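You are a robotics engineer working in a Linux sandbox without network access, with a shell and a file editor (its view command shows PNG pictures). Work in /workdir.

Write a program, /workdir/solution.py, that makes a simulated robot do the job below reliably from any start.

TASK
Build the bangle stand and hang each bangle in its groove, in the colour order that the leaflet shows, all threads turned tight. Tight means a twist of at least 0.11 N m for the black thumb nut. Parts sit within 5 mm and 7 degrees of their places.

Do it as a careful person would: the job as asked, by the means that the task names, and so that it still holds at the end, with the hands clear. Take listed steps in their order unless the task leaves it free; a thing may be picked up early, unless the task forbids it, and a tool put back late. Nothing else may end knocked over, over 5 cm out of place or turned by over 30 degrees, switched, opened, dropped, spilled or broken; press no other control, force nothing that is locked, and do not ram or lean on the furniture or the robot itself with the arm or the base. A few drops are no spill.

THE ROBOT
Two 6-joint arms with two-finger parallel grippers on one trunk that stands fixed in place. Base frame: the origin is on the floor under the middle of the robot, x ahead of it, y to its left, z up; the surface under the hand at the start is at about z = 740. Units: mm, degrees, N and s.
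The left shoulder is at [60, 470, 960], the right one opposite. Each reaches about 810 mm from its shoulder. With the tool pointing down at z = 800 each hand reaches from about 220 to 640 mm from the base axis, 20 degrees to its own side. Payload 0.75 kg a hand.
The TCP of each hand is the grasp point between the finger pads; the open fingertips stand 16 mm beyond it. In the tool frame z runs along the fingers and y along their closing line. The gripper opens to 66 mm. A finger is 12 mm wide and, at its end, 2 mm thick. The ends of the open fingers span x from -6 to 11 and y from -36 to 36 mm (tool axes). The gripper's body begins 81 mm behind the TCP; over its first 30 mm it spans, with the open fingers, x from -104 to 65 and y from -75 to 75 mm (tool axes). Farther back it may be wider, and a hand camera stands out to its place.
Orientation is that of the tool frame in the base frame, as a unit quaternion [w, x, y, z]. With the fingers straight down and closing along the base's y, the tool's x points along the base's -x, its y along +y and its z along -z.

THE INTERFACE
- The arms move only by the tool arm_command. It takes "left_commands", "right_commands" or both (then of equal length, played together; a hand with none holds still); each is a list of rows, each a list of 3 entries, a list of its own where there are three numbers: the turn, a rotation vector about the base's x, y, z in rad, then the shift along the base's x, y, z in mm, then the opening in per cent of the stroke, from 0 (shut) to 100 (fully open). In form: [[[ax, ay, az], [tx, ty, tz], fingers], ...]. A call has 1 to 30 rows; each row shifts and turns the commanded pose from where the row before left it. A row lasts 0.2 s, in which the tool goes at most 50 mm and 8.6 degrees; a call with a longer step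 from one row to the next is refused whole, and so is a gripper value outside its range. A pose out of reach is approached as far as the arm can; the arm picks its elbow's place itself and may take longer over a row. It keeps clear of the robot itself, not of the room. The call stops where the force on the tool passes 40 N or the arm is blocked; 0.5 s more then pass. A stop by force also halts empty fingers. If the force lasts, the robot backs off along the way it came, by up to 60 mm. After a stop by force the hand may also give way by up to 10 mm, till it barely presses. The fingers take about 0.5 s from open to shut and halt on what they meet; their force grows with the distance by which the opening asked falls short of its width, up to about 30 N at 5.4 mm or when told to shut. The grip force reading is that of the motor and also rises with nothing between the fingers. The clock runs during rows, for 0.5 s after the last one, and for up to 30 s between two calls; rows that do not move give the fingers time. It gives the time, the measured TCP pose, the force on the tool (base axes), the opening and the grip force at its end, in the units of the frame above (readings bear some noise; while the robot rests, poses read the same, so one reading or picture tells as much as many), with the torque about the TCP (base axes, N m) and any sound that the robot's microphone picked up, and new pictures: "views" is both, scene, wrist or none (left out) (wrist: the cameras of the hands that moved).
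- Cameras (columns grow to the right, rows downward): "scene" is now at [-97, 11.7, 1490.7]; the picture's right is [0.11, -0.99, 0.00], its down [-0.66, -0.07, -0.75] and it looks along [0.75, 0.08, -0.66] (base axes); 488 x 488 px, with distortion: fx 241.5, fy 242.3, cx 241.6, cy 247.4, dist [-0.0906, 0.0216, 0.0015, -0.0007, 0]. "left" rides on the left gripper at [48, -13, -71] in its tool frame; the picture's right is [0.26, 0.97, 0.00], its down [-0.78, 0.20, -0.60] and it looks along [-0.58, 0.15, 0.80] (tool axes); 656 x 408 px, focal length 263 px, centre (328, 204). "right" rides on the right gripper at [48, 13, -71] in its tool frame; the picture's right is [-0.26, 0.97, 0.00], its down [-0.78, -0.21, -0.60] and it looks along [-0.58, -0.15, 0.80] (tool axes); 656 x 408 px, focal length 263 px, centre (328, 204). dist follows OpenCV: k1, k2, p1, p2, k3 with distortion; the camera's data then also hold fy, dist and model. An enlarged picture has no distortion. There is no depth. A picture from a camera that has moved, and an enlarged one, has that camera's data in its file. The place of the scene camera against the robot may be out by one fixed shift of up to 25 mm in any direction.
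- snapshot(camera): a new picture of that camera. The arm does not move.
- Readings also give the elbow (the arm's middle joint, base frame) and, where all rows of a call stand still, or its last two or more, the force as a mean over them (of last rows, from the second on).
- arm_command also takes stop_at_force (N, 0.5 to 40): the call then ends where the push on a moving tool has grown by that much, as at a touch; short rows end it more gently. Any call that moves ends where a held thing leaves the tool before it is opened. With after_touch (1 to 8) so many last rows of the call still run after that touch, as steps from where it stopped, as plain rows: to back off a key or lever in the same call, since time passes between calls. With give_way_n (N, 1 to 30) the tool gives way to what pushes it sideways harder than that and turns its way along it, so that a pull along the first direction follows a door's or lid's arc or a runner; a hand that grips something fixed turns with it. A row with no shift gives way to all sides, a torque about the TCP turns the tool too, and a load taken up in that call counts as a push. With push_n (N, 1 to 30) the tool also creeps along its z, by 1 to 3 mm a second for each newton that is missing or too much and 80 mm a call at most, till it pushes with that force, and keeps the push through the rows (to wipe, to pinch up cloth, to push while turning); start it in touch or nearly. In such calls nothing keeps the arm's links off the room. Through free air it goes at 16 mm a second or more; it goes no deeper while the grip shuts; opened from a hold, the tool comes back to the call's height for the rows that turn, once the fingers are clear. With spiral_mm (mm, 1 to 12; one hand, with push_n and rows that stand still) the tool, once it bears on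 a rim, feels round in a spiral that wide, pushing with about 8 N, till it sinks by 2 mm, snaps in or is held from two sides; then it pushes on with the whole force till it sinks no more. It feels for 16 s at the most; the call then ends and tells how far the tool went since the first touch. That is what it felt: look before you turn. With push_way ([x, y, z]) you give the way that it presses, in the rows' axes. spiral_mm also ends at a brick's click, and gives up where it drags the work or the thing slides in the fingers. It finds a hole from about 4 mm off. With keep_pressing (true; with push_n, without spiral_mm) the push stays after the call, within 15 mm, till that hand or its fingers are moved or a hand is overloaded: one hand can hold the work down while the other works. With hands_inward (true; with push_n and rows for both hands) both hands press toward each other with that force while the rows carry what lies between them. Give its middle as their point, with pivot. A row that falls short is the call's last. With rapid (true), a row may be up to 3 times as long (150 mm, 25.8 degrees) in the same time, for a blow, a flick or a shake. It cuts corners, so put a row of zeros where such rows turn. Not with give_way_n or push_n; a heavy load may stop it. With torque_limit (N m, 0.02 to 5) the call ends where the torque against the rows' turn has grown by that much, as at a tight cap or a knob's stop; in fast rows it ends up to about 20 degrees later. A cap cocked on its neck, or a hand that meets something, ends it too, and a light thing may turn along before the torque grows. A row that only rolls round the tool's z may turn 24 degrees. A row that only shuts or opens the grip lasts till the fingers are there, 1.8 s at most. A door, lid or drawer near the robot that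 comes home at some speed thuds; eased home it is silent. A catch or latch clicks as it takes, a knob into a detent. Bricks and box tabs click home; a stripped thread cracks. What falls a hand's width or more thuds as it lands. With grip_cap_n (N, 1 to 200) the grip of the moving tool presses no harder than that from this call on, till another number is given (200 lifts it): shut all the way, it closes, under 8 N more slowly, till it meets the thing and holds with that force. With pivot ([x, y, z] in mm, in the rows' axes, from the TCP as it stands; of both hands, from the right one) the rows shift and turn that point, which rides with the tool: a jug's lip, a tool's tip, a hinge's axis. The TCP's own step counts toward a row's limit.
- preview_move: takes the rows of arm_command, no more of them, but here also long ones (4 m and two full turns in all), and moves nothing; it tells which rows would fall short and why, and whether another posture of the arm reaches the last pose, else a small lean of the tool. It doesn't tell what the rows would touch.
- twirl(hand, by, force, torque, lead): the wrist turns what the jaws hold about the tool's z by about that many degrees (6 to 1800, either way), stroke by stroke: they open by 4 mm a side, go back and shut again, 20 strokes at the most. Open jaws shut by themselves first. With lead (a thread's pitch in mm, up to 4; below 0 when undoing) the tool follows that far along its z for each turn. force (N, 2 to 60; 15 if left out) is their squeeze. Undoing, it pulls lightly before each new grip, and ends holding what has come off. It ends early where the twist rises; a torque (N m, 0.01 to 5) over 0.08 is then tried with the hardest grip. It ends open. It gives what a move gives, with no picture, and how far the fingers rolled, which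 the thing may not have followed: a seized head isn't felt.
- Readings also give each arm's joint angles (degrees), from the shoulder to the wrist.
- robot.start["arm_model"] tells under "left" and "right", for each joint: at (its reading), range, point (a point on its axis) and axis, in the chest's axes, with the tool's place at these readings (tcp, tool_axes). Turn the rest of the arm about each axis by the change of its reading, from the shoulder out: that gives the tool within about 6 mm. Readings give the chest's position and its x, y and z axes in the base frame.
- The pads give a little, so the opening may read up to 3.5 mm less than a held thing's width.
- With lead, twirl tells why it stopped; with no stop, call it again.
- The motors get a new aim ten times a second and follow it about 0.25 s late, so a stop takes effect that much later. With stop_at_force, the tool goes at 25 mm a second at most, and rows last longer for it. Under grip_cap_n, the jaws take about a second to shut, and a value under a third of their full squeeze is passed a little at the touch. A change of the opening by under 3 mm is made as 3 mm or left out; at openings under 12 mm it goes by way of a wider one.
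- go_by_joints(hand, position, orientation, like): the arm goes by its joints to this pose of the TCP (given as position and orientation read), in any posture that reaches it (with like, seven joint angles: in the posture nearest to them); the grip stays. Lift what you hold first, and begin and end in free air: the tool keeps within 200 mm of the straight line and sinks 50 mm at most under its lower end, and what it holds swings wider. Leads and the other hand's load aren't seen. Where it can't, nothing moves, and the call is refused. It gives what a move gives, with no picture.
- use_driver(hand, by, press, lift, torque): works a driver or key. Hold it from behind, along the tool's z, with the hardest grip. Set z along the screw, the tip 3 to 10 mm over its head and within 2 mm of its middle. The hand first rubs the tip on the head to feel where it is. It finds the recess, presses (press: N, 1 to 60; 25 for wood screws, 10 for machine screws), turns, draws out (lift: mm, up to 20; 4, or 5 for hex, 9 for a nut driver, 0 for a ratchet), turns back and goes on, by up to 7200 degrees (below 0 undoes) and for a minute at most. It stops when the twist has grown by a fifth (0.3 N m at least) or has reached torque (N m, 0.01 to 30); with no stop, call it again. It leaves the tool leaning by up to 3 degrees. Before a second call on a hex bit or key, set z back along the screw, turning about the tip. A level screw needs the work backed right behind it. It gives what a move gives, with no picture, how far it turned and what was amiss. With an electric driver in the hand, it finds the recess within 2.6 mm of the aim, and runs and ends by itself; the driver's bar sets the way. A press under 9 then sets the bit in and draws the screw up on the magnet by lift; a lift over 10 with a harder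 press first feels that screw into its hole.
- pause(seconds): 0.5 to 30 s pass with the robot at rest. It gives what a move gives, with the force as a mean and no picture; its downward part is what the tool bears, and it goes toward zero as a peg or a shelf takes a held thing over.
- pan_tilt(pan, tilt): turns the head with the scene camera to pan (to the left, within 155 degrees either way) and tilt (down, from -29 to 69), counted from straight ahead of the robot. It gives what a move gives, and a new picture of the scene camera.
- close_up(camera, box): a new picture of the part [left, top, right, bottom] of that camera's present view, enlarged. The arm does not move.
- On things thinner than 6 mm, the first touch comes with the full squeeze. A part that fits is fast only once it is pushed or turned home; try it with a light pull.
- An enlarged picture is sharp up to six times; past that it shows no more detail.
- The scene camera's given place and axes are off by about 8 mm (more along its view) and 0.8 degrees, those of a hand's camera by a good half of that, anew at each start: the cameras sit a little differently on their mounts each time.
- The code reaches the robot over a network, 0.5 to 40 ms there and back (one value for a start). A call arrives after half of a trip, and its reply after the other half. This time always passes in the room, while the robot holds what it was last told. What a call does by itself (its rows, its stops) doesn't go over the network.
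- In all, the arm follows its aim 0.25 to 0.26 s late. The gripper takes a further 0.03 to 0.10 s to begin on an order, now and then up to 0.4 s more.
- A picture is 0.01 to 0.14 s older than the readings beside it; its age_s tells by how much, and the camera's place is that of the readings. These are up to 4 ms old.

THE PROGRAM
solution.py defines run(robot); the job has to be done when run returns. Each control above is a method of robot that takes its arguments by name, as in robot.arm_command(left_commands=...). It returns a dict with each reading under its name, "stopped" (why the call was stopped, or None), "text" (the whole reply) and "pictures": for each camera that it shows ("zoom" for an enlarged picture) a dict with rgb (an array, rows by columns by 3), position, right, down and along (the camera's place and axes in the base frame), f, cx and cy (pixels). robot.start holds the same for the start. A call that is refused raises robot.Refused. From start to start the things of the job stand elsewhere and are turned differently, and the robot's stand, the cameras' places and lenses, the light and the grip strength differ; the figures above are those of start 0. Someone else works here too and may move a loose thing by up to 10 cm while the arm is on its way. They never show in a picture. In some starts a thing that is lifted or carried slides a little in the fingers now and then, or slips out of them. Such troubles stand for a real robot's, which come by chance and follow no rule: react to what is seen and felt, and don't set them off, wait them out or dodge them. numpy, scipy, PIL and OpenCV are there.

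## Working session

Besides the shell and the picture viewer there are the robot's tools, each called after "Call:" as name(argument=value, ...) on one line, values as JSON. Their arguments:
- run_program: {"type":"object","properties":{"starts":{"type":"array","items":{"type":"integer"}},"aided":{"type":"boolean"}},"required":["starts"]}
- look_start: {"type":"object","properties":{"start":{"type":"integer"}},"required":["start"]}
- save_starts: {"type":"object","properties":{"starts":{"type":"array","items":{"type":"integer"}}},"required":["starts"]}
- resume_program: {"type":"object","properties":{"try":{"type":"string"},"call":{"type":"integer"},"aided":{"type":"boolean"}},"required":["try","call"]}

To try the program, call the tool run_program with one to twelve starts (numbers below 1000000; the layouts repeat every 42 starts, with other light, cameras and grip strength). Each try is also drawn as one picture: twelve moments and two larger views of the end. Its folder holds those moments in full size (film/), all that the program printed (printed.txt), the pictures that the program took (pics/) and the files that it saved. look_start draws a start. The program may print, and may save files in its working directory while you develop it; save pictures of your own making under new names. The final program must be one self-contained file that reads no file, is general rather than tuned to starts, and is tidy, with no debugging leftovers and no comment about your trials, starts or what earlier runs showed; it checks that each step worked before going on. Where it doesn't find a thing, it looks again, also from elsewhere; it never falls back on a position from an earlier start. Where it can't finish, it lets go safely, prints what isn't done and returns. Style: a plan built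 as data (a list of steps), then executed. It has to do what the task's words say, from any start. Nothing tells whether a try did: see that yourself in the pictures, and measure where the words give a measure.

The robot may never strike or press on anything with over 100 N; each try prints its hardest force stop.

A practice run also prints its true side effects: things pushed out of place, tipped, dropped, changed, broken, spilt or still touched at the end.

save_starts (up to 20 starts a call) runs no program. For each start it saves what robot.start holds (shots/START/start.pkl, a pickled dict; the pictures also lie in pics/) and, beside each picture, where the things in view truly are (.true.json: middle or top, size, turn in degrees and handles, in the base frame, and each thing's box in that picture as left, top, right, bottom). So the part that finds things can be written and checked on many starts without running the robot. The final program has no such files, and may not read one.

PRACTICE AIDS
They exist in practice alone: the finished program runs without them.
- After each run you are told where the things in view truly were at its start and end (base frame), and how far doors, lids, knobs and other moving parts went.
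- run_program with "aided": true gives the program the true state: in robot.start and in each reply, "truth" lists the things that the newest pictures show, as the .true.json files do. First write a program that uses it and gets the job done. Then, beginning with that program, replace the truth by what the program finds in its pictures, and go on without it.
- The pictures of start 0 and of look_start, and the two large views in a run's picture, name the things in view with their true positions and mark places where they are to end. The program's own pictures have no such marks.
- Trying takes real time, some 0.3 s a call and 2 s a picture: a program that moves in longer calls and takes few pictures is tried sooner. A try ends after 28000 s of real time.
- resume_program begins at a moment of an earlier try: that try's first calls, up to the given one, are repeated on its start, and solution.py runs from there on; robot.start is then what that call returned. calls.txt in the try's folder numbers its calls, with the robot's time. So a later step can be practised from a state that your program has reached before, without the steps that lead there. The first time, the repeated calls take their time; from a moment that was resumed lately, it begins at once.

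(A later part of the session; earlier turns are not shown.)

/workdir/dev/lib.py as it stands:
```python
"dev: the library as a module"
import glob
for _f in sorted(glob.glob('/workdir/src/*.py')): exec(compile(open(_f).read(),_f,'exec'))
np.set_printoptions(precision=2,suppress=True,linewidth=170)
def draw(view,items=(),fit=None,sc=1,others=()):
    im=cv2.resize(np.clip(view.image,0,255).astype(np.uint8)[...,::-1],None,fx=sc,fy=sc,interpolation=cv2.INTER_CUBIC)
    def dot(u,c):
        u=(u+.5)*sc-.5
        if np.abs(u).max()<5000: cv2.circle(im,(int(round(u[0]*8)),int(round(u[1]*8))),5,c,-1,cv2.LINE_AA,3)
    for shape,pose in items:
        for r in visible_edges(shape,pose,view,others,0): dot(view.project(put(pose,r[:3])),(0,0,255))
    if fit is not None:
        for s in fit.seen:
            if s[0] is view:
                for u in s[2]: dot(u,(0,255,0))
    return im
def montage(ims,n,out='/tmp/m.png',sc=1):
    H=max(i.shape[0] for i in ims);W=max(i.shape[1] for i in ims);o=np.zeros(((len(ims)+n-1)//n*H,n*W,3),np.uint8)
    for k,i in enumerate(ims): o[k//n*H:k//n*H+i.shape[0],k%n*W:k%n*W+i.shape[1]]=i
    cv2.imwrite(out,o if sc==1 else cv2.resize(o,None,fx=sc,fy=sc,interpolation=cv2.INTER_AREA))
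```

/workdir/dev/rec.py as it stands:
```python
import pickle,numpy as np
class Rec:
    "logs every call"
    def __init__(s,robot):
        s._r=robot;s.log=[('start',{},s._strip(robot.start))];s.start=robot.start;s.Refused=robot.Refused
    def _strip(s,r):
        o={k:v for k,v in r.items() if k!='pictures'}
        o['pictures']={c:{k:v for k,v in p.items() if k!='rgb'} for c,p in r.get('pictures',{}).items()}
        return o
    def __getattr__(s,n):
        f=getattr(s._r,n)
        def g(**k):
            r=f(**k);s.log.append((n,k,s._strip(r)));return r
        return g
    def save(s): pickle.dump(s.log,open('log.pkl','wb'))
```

Call:
run_program(starts=[0])

```text
start 0: the program crashed; ended at 19 s after 16 calls; force stops 0; side effects: none; picture: runs/009_start0/film.png
truly, at the start (base frame, mm): bangle stand foot middle [459.0, 92.0, 752.0], turned -87.0 degrees; price sign middle [526.0, -270.0, 772.0], turned -80.0 degrees; short post middle [528.0, 290.0, 801.0], turned -102.0 degrees; long velvet roll middle [320.0, 355.0, 764.0], turned 91.0 degrees; red bangle middle [426.0, -224.0, 777.0], turned -80.0 degrees; orange bangle middle [321.0, -156.0, 777.0], turned -80.0 degrees; yellow bangle middle [349.0, -322.0, 777.0], turned -80.0 degrees; green bangle middle [433.0, -265.0, 777.0], turned -80.0 degrees; middling post middle [557.0, 423.0, 826.0], turned -102.0 degrees; long velvet roll middle [410.0, 384.0, 764.0], turned -102.0 degrees; teal bangle middle [335.0, -239.0, 777.0], turned -80.0 degrees; blue bangle middle [412.0, -141.0, 777.0], turned -80.0 degrees; purple bangle middle [440.0, -307.0, 777.0], turned -80.0 degrees; pink bangle middle [328.0, -198.0, 777.0], turned -80.0 degrees; tall post middle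 [543.0, 356.0, 851.0], turned -102.0 degrees; short velvet roll middle [482.0, 319.0, 764.0], turned -108.0 degrees
truly, at the end (base frame, mm): bangle stand foot middle [459.0, 92.0, 752.0], turned -87.0 degrees; price sign middle [526.0, -270.0, 772.0], turned -80.0 degrees; short post middle [528.0, 290.0, 801.0], turned -102.0 degrees; long velvet roll middle [320.0, 355.0, 764.0], turned 91.0 degrees; red bangle middle [426.0, -224.0, 777.0], turned -80.0 degrees; orange bangle middle [321.0, -156.0, 777.0], turned -80.0 degrees; yellow bangle middle [349.0, -322.0, 777.0], turned -80.0 degrees; green bangle middle [433.0, -265.0, 777.0], turned -80.0 degrees; middling post middle [557.0, 423.0, 826.0], turned -102.0 degrees; long velvet roll middle [410.0, 384.0, 764.0], turned -102.0 degrees; teal bangle middle [335.0, -239.0, 777.0], turned -80.0 degrees; blue bangle middle [412.0, -141.0, 777.0], turned -80.0 degrees; purple bangle middle [440.0, -307.0, 777.0], turned -80.0 degrees; pink bangle middle [328.0, -198.0, 777.0], turned -80.0 degrees; tall post middle [543.0, 356.0, 851.0], turned -102.0 degrees; short velvet roll middle [482.0, 319.0, 764.0], turned -108.0 degrees
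foot [444.42 100.2  764.  ] 2.8096668776065776 [ -97.     11.7  1505.54]
Traceback (most recent call last):
  File "solution.py", line 6, in run
    try: main(rb)
         ~~~~^^^^
  File "solution.py", line 13, in main
    b.calibrate(a);a.move(PARK[a.hand]);e=a.error
    ~~~~~~~~~~~^^^
  File "/workdir/src/60_bench.py", line 83, in calibrate
    arm.move(pose)
    ~~~~~~~~^^^^^^
  File "/workdir/src/50_robot.py", line 192, in move
    rows = self.rows_through(poses, step, turn_step)
  File "/workdir/src/50_robot.py", line 180, in rows_through
    raise Trouble(f"the {self.hand} arm cannot reach {pose[:3, 3].round()}")
lib.Trouble: the left arm cannot reach [452. 111. 900.]
```

```bash
cd /workdir; ls; ls src dev runs; wc -l src/*.py dev/*.py solution.py; cat src/10_geometry.py src/20_kinematics.py
```

```text
dev
pics
runs
shots
solution.py
src
start0
dev:
__pycache__
cal.pkl
io_.py
kin.py
lib.py
rec.py
vis.py

runs:
004_start0
005_start6
006_start1
006_start10
006_start14
006_start17
006_start18
006_start2
006_start21
006_start24
006_start29
006_start36
006_start4
006_start7
007_start0
008_start0
008_start9
009_start0

src:
10_geometry.py
20_kinematics.py
30_vision.py
40_parts.py
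50_robot.py
60_bench.py
  101 src/10_geometry.py
   64 src/20_kinematics.py
  259 src/30_vision.py
   11 src/40_parts.py
  238 src/50_robot.py
   88 src/60_bench.py
   18 dev/io_.py
   38 dev/kin.py
   20 dev/lib.py
   15 dev/rec.py
  110 dev/vis.py
   45 solution.py
 1007 total
import cv2
import numpy as np
from scipy.spatial.transform import Rotation

# ---------------------------------------------------------------- geometry

EX, EY, EZ = np.eye(3)
rad, deg, norm = np.radians, np.degrees, np.linalg.norm


def rot(vector):
    return Rotation.from_rotvec(vector).as_matrix()


def rotvec(matrix):
    return Rotation.from_matrix(matrix[:3, :3]).as_rotvec()


def frame(turn=None, place=None):
    out = np.eye(4)
    if turn is not None:
        out[:3, :3] = turn
    if place is not None:
        out[:3, 3] = place
    return out


def spin(axis, angle):
    """The matrix that turns about a coordinate axis (0, 1 or 2)."""
    out, i, j = np.eye(3), (axis + 1) % 3, (axis + 2) % 3
    out[i, i] = out[j, j] = np.cos(angle)
    out[j, i] = np.sin(angle)
    out[i, j] = -out[j, i]
    return out


def shift(x=0.0, y=0.0, z=0.0):
    return frame(None, [x, y, z])


def level(place, yaw=0.0):
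    return frame(spin(2, rad(yaw)), place)


def tool_pose(place, yaw=0.0, tilt=0.0):
    """Fingers down, camera facing yaw, the fingers then swung that way by tilt."""
    return frame(spin(2, rad(yaw)) @ spin(1, np.pi - rad(tilt)), place)


def inv(pose):
    return frame(pose[:3, :3].T, -pose[:3, :3].T @ pose[:3, 3])


def put(pose, points):
    return np.asarray(points, float) @ pose[:3, :3].T + pose[:3, 3]


def unit(vectors):
    vectors = np.asarray(vectors, float)
    return vectors / np.maximum(norm(vectors, axis=-1, keepdims=True), 1e-12)


def yaw_of(vector):
    return deg(np.arctan2(vector[1], vector[0]))


def heading(yaw):
    return np.array([np.cos(rad(yaw)), np.sin(rad(yaw)), 0.0])


def wrap(angle, period=360.0):
    return (angle + period / 2) % period - period / 2


def angle_between(a, b):
    return deg(np.arccos(np.clip(unit(a) @ unit(b), -1, 1)))


def turn_about(point, vector):
    turn = rot(vector)
    return frame(turn, point - turn @ point)


def twist(motion, point):
    """A rigid motion as its rotation vector and the shift of one point."""
    return np.r_[rotvec(motion), put(motion, point) - point]


def blend(a, b, share):
    return frame(rot(share * rotvec(b @ inv(a))) @ a[:3, :3], a[:3, 3] + share * (b[:3, 3] - a[:3, 3]))


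def spread(turn, move):
    """The covariance of a twist, from deviations in degrees and mm."""
    return np.diag(np.r_[rad(np.broadcast_to(turn, 3)), np.broadcast_to(move, 3)] ** 2)


class Trouble(Exception):
    """A step did not work out."""


# -------------------------------------------------------------- kinematics

SIDE = {"left": -1.0, "right": 1.0}
SHOULDER = {"left": np.array([60.0, 470.0, 960.0]), "right": np.array([60.0, -470.0, 960.0])}
ELBOW, FOREARM, HAND = np.array([59.6, 0.0, 300.0]), 300.0, 199.7
JOINT_RANGE = rad([[-170, 170], [-100, 67], [24, 165], [-170, 170], [8, 120], [-170, 170]])
LINK_MASSES = [(1, 0.8, [20, 0, 210]), (2, 0.32, [0, 0, 105]), (3, 0.41, [0, 0, 50]),
               (4, 0.12, [0, 0, 45]), (5, 0.75, [-8, 0, 0])]

# Errors of an arm: joint zeros, base shift, base tilt, link lengths, sag per N m, camera mount.
ERROR_SD = np.r_[rad([1.5, 1.5, 2, 3, 2, 3]), [15, 15, 8], rad([0.8, 0.8]), [4, 4, 2],
                 rad([0.05, 0.15, 0.3, 0.4, 0.2]), rad([0.4, 0.4, 0.4]), [3, 3, 3]]
NO_ERROR = np.zeros(len(ERROR_SD))


def links(hand, q, error=NO_ERROR):
    """The frames of the six joints and of the tool."""
    side = SIDE[hand]
    steps = [(2, side, [0, 0, 0]), (1, 1, [0, 0, 0]), (1, 1, ELBOW + error[11] * EZ),
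             (2, side, [0, 0, 200 + error[12]]), (1, 1, [0, 0, 100]), (2, side, [0, 0, 104.7 + error[13]])]
    pose = frame(spin(0, error[9]) @ spin(1, error[10]), SHOULDER[hand] + error[6:9])
    out = []
    for angle, (axis, sign, offset) in zip(q, steps):
        pose = pose @ frame(spin(axis, sign * angle), offset)
        out.append(pose)
    return out + [pose @ shift(z=95)]


def joint_axes(hand, frames):
    side = SIDE[hand]
    axes = [f[:3, i] * s for f, i, s in zip(frames, [2, 1, 1, 2, 1, 2], [side, 1, 1, side, 1, side])]
    return np.array(axes), np.array([f[:3, 3] for f in frames[:6]])


def gravity_torque(hand, q):
    frames = links(hand, q)
    axes, points = joint_axes(hand, frames)
    torque = np.zeros(6)
    for link, mass, centre in LINK_MASSES:
        arms = put(frames[link], centre) - points[:link + 1]
        torque[:link + 1] += (axes[:link + 1] * np.cross(arms, -9.81e-3 * mass * EZ)).sum(1)
    return torque


def true_links(hand, q, error):
    return links(hand, q + error[:6] + np.r_[0, error[14:19]] * gravity_torque(hand, q), error)


def solve_joints(hand, pose):
    """Joint angles, elbow up, for a tool pose as the motors read it; None if it is too far."""
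    side, upper = SIDE[hand], norm(ELBOW)
    wrist = pose[:3, 3] - HAND * pose[:3, 2] - SHOULDER[hand]
    cosine = (wrist @ wrist - upper ** 2 - FOREARM ** 2) / (2 * upper * FOREARM)
    if abs(cosine) >= 1:
        return None
    bend, kink = np.arccos(cosine), np.arctan2(ELBOW[0], ELBOW[2])
    waist = np.arctan2(wrist[1], wrist[0])
    shoulder = (np.arctan2(norm(wrist[:2]), wrist[2]) - kink
                - np.arctan2(FOREARM * np.sin(bend), upper + FOREARM * cosine))
    rest = (spin(2, waist) @ spin(1, shoulder + bend + kink)).T @ pose[:3, :3]
    return np.array([side * waist, shoulder, bend + kink, side * np.arctan2(rest[1, 2], rest[0, 2]),
                     np.arccos(np.clip(rest[2, 2], -1, 1)), side * np.arctan2(rest[2, 1], -rest[2, 0])])
```

```bash
cd /workdir; cat src/30_vision.py src/40_parts.py
```

```text
# ------------------------------------------------------------------ vision

def camera_pose(picture):
    u, _, vt = np.linalg.svd(np.array([picture["right"], picture["down"], picture["along"]]).T)
    return frame(u @ vt, picture["position"])


def white_point(rgb):
    pixels = rgb[::4, ::4].reshape(-1, 3).astype(float)
    light = pixels.mean(1)
    plain = (light > 90) & (pixels.max(1) < 250) & (np.ptp(pixels, axis=1) < 0.25 * light)
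    return np.median(pixels[plain] / light[plain, None], axis=0) if plain.sum() > 100 else np.ones(3)


class View:
    """A picture without distortion, white balanced, with the place of its camera."""

    def __init__(self, picture, pose, white):
        self.pose, self.f = pose, picture["f"]
        self.centre = np.array([picture["cx"], picture["cy"]]) - 0.5
        self.image = cv2.GaussianBlur((picture["rgb"] / white).astype(np.float32), (0, 0), 0.7)
        self.size = np.array(self.image.shape[1::-1])
        self.blind = np.zeros(self.image.shape[:2], np.uint8)

    @property
    def eye(self):
        return self.pose[:3, 3]

    def depth(self, points):
        return (np.asarray(points) - self.eye) @ self.pose[:3, 2]

    def project(self, points):
        local = put(inv(self.pose), points)
        return self.centre + self.f * local[..., :2] / np.maximum(local[..., 2:], 1e-3)

    def rays(self, pixels):
        flat = (np.asarray(pixels, float) - self.centre) / self.f
        return np.concatenate([flat, np.ones(flat.shape[:-1] + (1,))], -1) @ self.pose[:3, :3].T

    def at_height(self, pixels, height):
        rays = self.rays(pixels)
        return self.eye + rays * (height - self.eye[2]) / rays[..., 2:]

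    def colours(self, pixels):
        grid = pixels.reshape(pixels.shape[0], -1, 2).astype(np.float32)
        out = cv2.remap(self.image, grid[..., 0], grid[..., 1], cv2.INTER_LINEAR, borderMode=cv2.BORDER_REPLICATE)
        return out.reshape(pixels.shape[:-1] + (3,))

    def shows(self, pixels, margin=3):
        inside = ((pixels >= margin) & (pixels <= self.size - 1 - margin)).all(-1)
        index = np.clip(np.round(pixels), 0, self.size - 1).astype(int)
        return inside & (self.blind[index[..., 1], index[..., 0]] == 0)

    def plan(self, pose, half, step):
        """The picture as it falls on the x-y plane of a frame (rows along y), and where it is valid."""
        x, y = np.meshgrid(np.arange(-half[0], half[0] + step / 2, step), np.arange(-half[1], half[1] + step / 2, step))
        points = put(pose, np.stack([x, y, 0 * x], -1))
        pixels = self.project(points)
        return self.colours(pixels), self.shows(pixels) & (self.depth(points) > 1)


def is_wood(colour):
    red, green, blue = np.moveaxis(colour, -1, 0)
    share = (green - blue) / np.maximum(red - blue, 1)
    return (red - blue > 0.2 * (colour.mean(-1) + 15)) & (share > 0.25) & (share < 0.8)


# How an edge looks: the outline of a material, a crease in it, or the lip of a dark hole.
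OUTLINE, CREASE, LIP = range(3)


def edge_rows(points, along, outward, kind):
    count = len(points)
    return np.c_[points, np.broadcast_to(along, (count, 3)), np.broadcast_to(outward, (count, 3)),
                 np.broadcast_to(kind, count)]


def stations(start, end, step):
    count = max(2, int(norm(np.subtract(end, start)) / step))
    return start + np.subtract(end, start) * ((np.arange(count) + 0.5) / count)[:, None]


class Box:
    def __init__(self, low, high, step=3.0):
        self.low, self.high = np.array(low, float), np.array(high, float)
        rows, axes = [], np.eye(3)
        for a in range(3):
            b, c = (a + 1) % 3, (a + 2) % 3
            for sb in (-1, 1):
                for sc in (-1, 1):
                    start = np.where(sb * axes[b] + sc * axes[c] > 0, self.high, self.low)
                    points = stations(start, start + axes[a] * (self.high - self.low), step)
                    rows.append(np.c_[points, np.tile(np.r_[axes[a], sb * axes[b], sc * axes[c]], (len(points), 1))])
        self.rows = np.vstack(rows)
        self.corners = np.array([[x, y, z] for x in (low[0], high[0]) for y in (low[1], high[1])
                                 for z in (low[2], high[2])], float)

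    def edges(self, eye):
        rows = self.rows
        sight = unit(eye - rows[:, :3])
        one, two = (sight * rows[:, 6:9]).sum(1), (sight * rows[:, 9:12]).sum(1)
        low, high = np.minimum(one, two), np.maximum(one, two)
        keep = (high > 0.04) & ((low < 0) | (low > 0.12))
        return edge_rows(rows[:, :3], rows[:, 3:6], rows[:, 6:9] + rows[:, 9:12],
                         np.where(low > 0, CREASE, OUTLINE))[keep]

    def hides(self, points, ends, grow=-0.15):
        way = ends - points
        way = np.where(np.abs(way) < 1e-9, 1e-9, way)
        a, b = (self.low - grow - points) / way, (self.high + grow - points) / way
        enter, leave = np.minimum(a, b).max(-1), np.maximum(a, b).min(-1)
        return (leave > np.maximum(enter, 0)) & (enter < 1)


def hole_lips(centre, length, width, step=3.0):
    rows = []
    for along, across, long, wide in ((EX, EY, length, width), (EY, EX, width, length)):
        for side in (-1, 1):
            middle = np.array(centre) + side * across * wide / 2
            rows.append(edge_rows(stations(middle - 0.4 * long * along, middle + 0.4 * long * along, step),
                                  along, -side * across, LIP))
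    return np.vstack(rows)


class Shape:
    """Solids of one material. hue is the colour direction in which it stands out, if it has one."""

    def __init__(self, solids, material, hue=None, marks=None, covers=()):
        self.solids, self.material, self.hue, self.marks = solids, material, hue, marks
        self.all_solids = list(solids) + list(covers)
        self.corners = np.vstack([solid.corners for solid in self.all_solids])

    def edges(self, eye):
        rows = [solid.edges(eye) for solid in self.solids]
        for i, solid in enumerate(self.solids):
            for other in self.all_solids:
                if other is not solid:
                    points = rows[i][:, :3]
                    rows[i] = rows[i][~other.hides(points + 0.4 * unit(eye - points), eye)]
        return np.vstack(rows + ([self.marks(eye)] if self.marks else []))

    def hides(self, points, ends, grow=-0.15):
        return np.any([solid.hides(points, ends, grow) for solid in self.all_solids], axis=0)


def edge_peaks(view, shape, points, along, outward, kind, reach):
    """For each model edge point, the picture edge found along its normal within reach pixels."""
    pixel = view.project(points)
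    tangent = unit(view.project(points + 0.1 * along) - pixel)
    normal = tangent[:, ::-1] * [-1, 1]
    normal *= np.where(((view.project(points + 0.1 * outward) - pixel) * normal).sum(1) < 0, -1, 1)[:, None]
    step = 0.5 if reach <= 6 else 1.0
    offsets = np.arange(-reach - 4, reach + 4.01, step)
    grid = (pixel[:, None, None] + offsets[None, :, None, None] * normal[:, None, None]
            + np.array([-1.5, 0, 1.5])[None, None, :, None] * tangent[:, None, None])
    colour = view.colours(grid).mean(2)

    def beside(values, pixels):
        return np.roll(values, -int(pixels / step), axis=1)

    drop = beside(colour, -1) - beside(colour, 1)
    inner, outer = beside(colour, -3), beside(colour, 3)
    own, other = shape.material(inner), shape.material(outer)
    if shape.hue is None:
        outline, apart = 0.5 * norm(drop, axis=-1), ~other
    else:
        outline, apart = drop @ shape.hue, outer @ shape.hue < 0.5 * (inner @ shape.hue)
    kind = kind[:, None]
    strength = np.choose(kind, [outline, 0.5 * np.abs(drop.mean(-1)), 0.5 * drop.mean(-1)])
    fits = own & np.choose(kind, [apart, other, outer.mean(-1) < 0.75 * inner.mean(-1)])
    peak = (strength >= beside(strength, step)) & (strength > beside(strength, -step)) & (strength > 3)
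    score = np.where(peak & fits & (np.abs(offsets) <= reach),
                     np.minimum(strength, 25) * np.exp(-0.5 * (offsets / reach) ** 2), 0)
    row, best = np.arange(len(points)), score.argmax(1)
    before, here, after = (strength[row, best + i] for i in (-1, 0, 1))
    fine = np.clip(0.5 * (before - after) / np.minimum(before - 2 * here + after, -1e-6), -1, 1)
    found = pixel + (offsets[best] + step * fine)[:, None] * normal
    return found, normal, (score[row, best] > 0) & view.shows(found)


def visible_edges(shape, pose, view, others, margin):
    rows = shape.edges(put(inv(pose), view.eye))
    points = put(pose, rows[:, :3])
    keep = (view.depth(points) > 20) & view.shows(view.project(points), -margin)
    beyond = points + 600 * unit(points - view.eye)
    for other, place in others:
        back = inv(place)
        keep &= ~other.hides(put(back, points + 2 * unit(view.eye - points)), put(back, view.eye), 0.7)
        if other.material is shape.material:
            rows[other.hides(put(back, points), put(back, beyond)) & (rows[:, 9] == OUTLINE), 9] = CREASE
    return rows[keep]


class Fit:
    """The pose of a shape that best matches its edges in some views, given a prior.

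    The prior is the covariance of the twist about a point. others are (shape, pose) pairs in the way.
    """

    def __init__(self, shape, pose, views, prior, about=None, reaches=(16, 8, 4, 3), others=()):
        about = pose[:3, 3] if about is None else about
        prior, motion = np.linalg.inv(prior), np.eye(4)
        for reach in reaches:
            now, seen = motion @ pose, []
            for view in views:
                rows = visible_edges(shape, now, view, others, reach - 6)
                if len(rows):
                    turn = now[:3, :3].T
                    found, normal, good = edge_peaks(view, shape, put(now, rows[:, :3]), rows[:, 3:6] @ turn,
                                                     rows[:, 6:9] @ turn, rows[:, 9].astype(int), reach)
                    seen.append((view, rows[good], found[good], normal[good], (rows[:, 9] == OUTLINE).sum()))
            for step in range(6):
                centre, scale = put(motion, about), max(0.5, 0.5 * reach * 0.65 ** step)
                info, push = np.zeros((6, 6)), -prior @ twist(motion, about)
                self.count, hits, wanted = 0, 0, 0
                for view, rows, found, normal, outlines in seen:
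                    points = put(motion @ pose, rows[:, :3])
                    local = put(inv(view.pose), points)
                    miss = ((found - view.project(points)) * normal).sum(1)
                    slope = np.c_[normal, -(normal * local[:, :2]).sum(1) / local[:, 2]] * view.f / local[:, 2:]
                    slope = slope @ view.pose[:3, :3].T
                    slope = np.c_[np.cross(points - centre, slope), slope]
                    weight = np.where(rows[:, 9] == LIP, 0.3, 1) / (1 + (miss / scale) ** 2) ** 2 / max(1, scale) ** 2
                    info += slope.T @ (slope * weight[:, None])
                    push += slope.T @ (weight * miss)
                    close = np.abs(miss) < 1.5
                    self.count += close.sum()
                    hits, wanted = hits + (close & (rows[:, 9] == OUTLINE)).sum(), wanted + outlines
                change = np.linalg.solve(info + prior, push)
                motion = frame(None, change[3:]) @ turn_about(centre, change[:3]) @ motion
        self.pose, self.info, self.seen = motion @ pose, info, seen
        self.share = hits / max(wanted, 1)
        self.cov = np.linalg.inv(info + prior)


def outline_mask(shape, pose, view, shrink=1.0):
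    mask = np.zeros((view.size[::-1] / shrink).astype(int), np.uint8)
    for solid in shape.solids:
        pixels = np.clip(view.project(put(pose, solid.corners)) / shrink, -3000, 3000)
        cv2.fillConvexPoly(mask, cv2.convexHull(np.round(pixels * 8).astype(np.int32)), 1, shift=3)
    return mask


def slide_onto(shape, pose, view, reach):
    """The pose swung about the camera so that the shape covers most of its material, within reach pixels."""
    shrink = max(1.0, reach / 20)
    mask = outline_mask(shape, pose, view, shrink)
    size = mask.shape[::-1]
    template = 2.0 * mask - cv2.dilate(mask, np.ones((11, 11), np.uint8))
    score = np.where(shape.material(view.image), 1.0, np.where(view.image.mean(-1) > 60, -1.0, 0)) * (view.blind == 0)
    pad = int(reach / shrink)
    score = np.pad(cv2.resize(score, size, interpolation=cv2.INTER_AREA), pad)
    match = cv2.matchTemplate(score.astype(np.float32), template.astype(np.float32), cv2.TM_CCORR)
    match *= 1 - 0.03 * (np.mgrid[-1:1:match.shape[0] * 1j, -1:1:match.shape[1] * 1j] ** 2).sum(0)
    moved = (np.array(cv2.minMaxLoc(match)[3]) - pad) * shrink
    middle = np.argwhere(mask).mean(0)[::-1] * shrink if mask.any() else view.centre
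    return turn_about(view.eye, np.cross(unit(view.rays(middle)), unit(view.rays(middle + moved)))) @ pose


# ------------------------------------------------------------------- parts

TABLE, FOOT_TOP = 740.0, 764.0
WOOD_HUE = np.array([1.0, 0.0, -1.0])

# The foot's frame: the middle of its top face, x from the sign's slot toward the tall post's hole.
HOLE_X = {"short": -64.0, "middling": 16.0, "tall": 96.0}
SLOT_X = -100.0
FOOT_LIPS = np.vstack([hole_lips([x, 0, -0.6], 18.0, 18.0) for x in HOLE_X.values()])
FOOT = Shape([Box([-120, -80, -21], [120, 80, 0], 4.0)], is_wood, WOOD_HUE, lambda eye: FOOT_LIPS)
```

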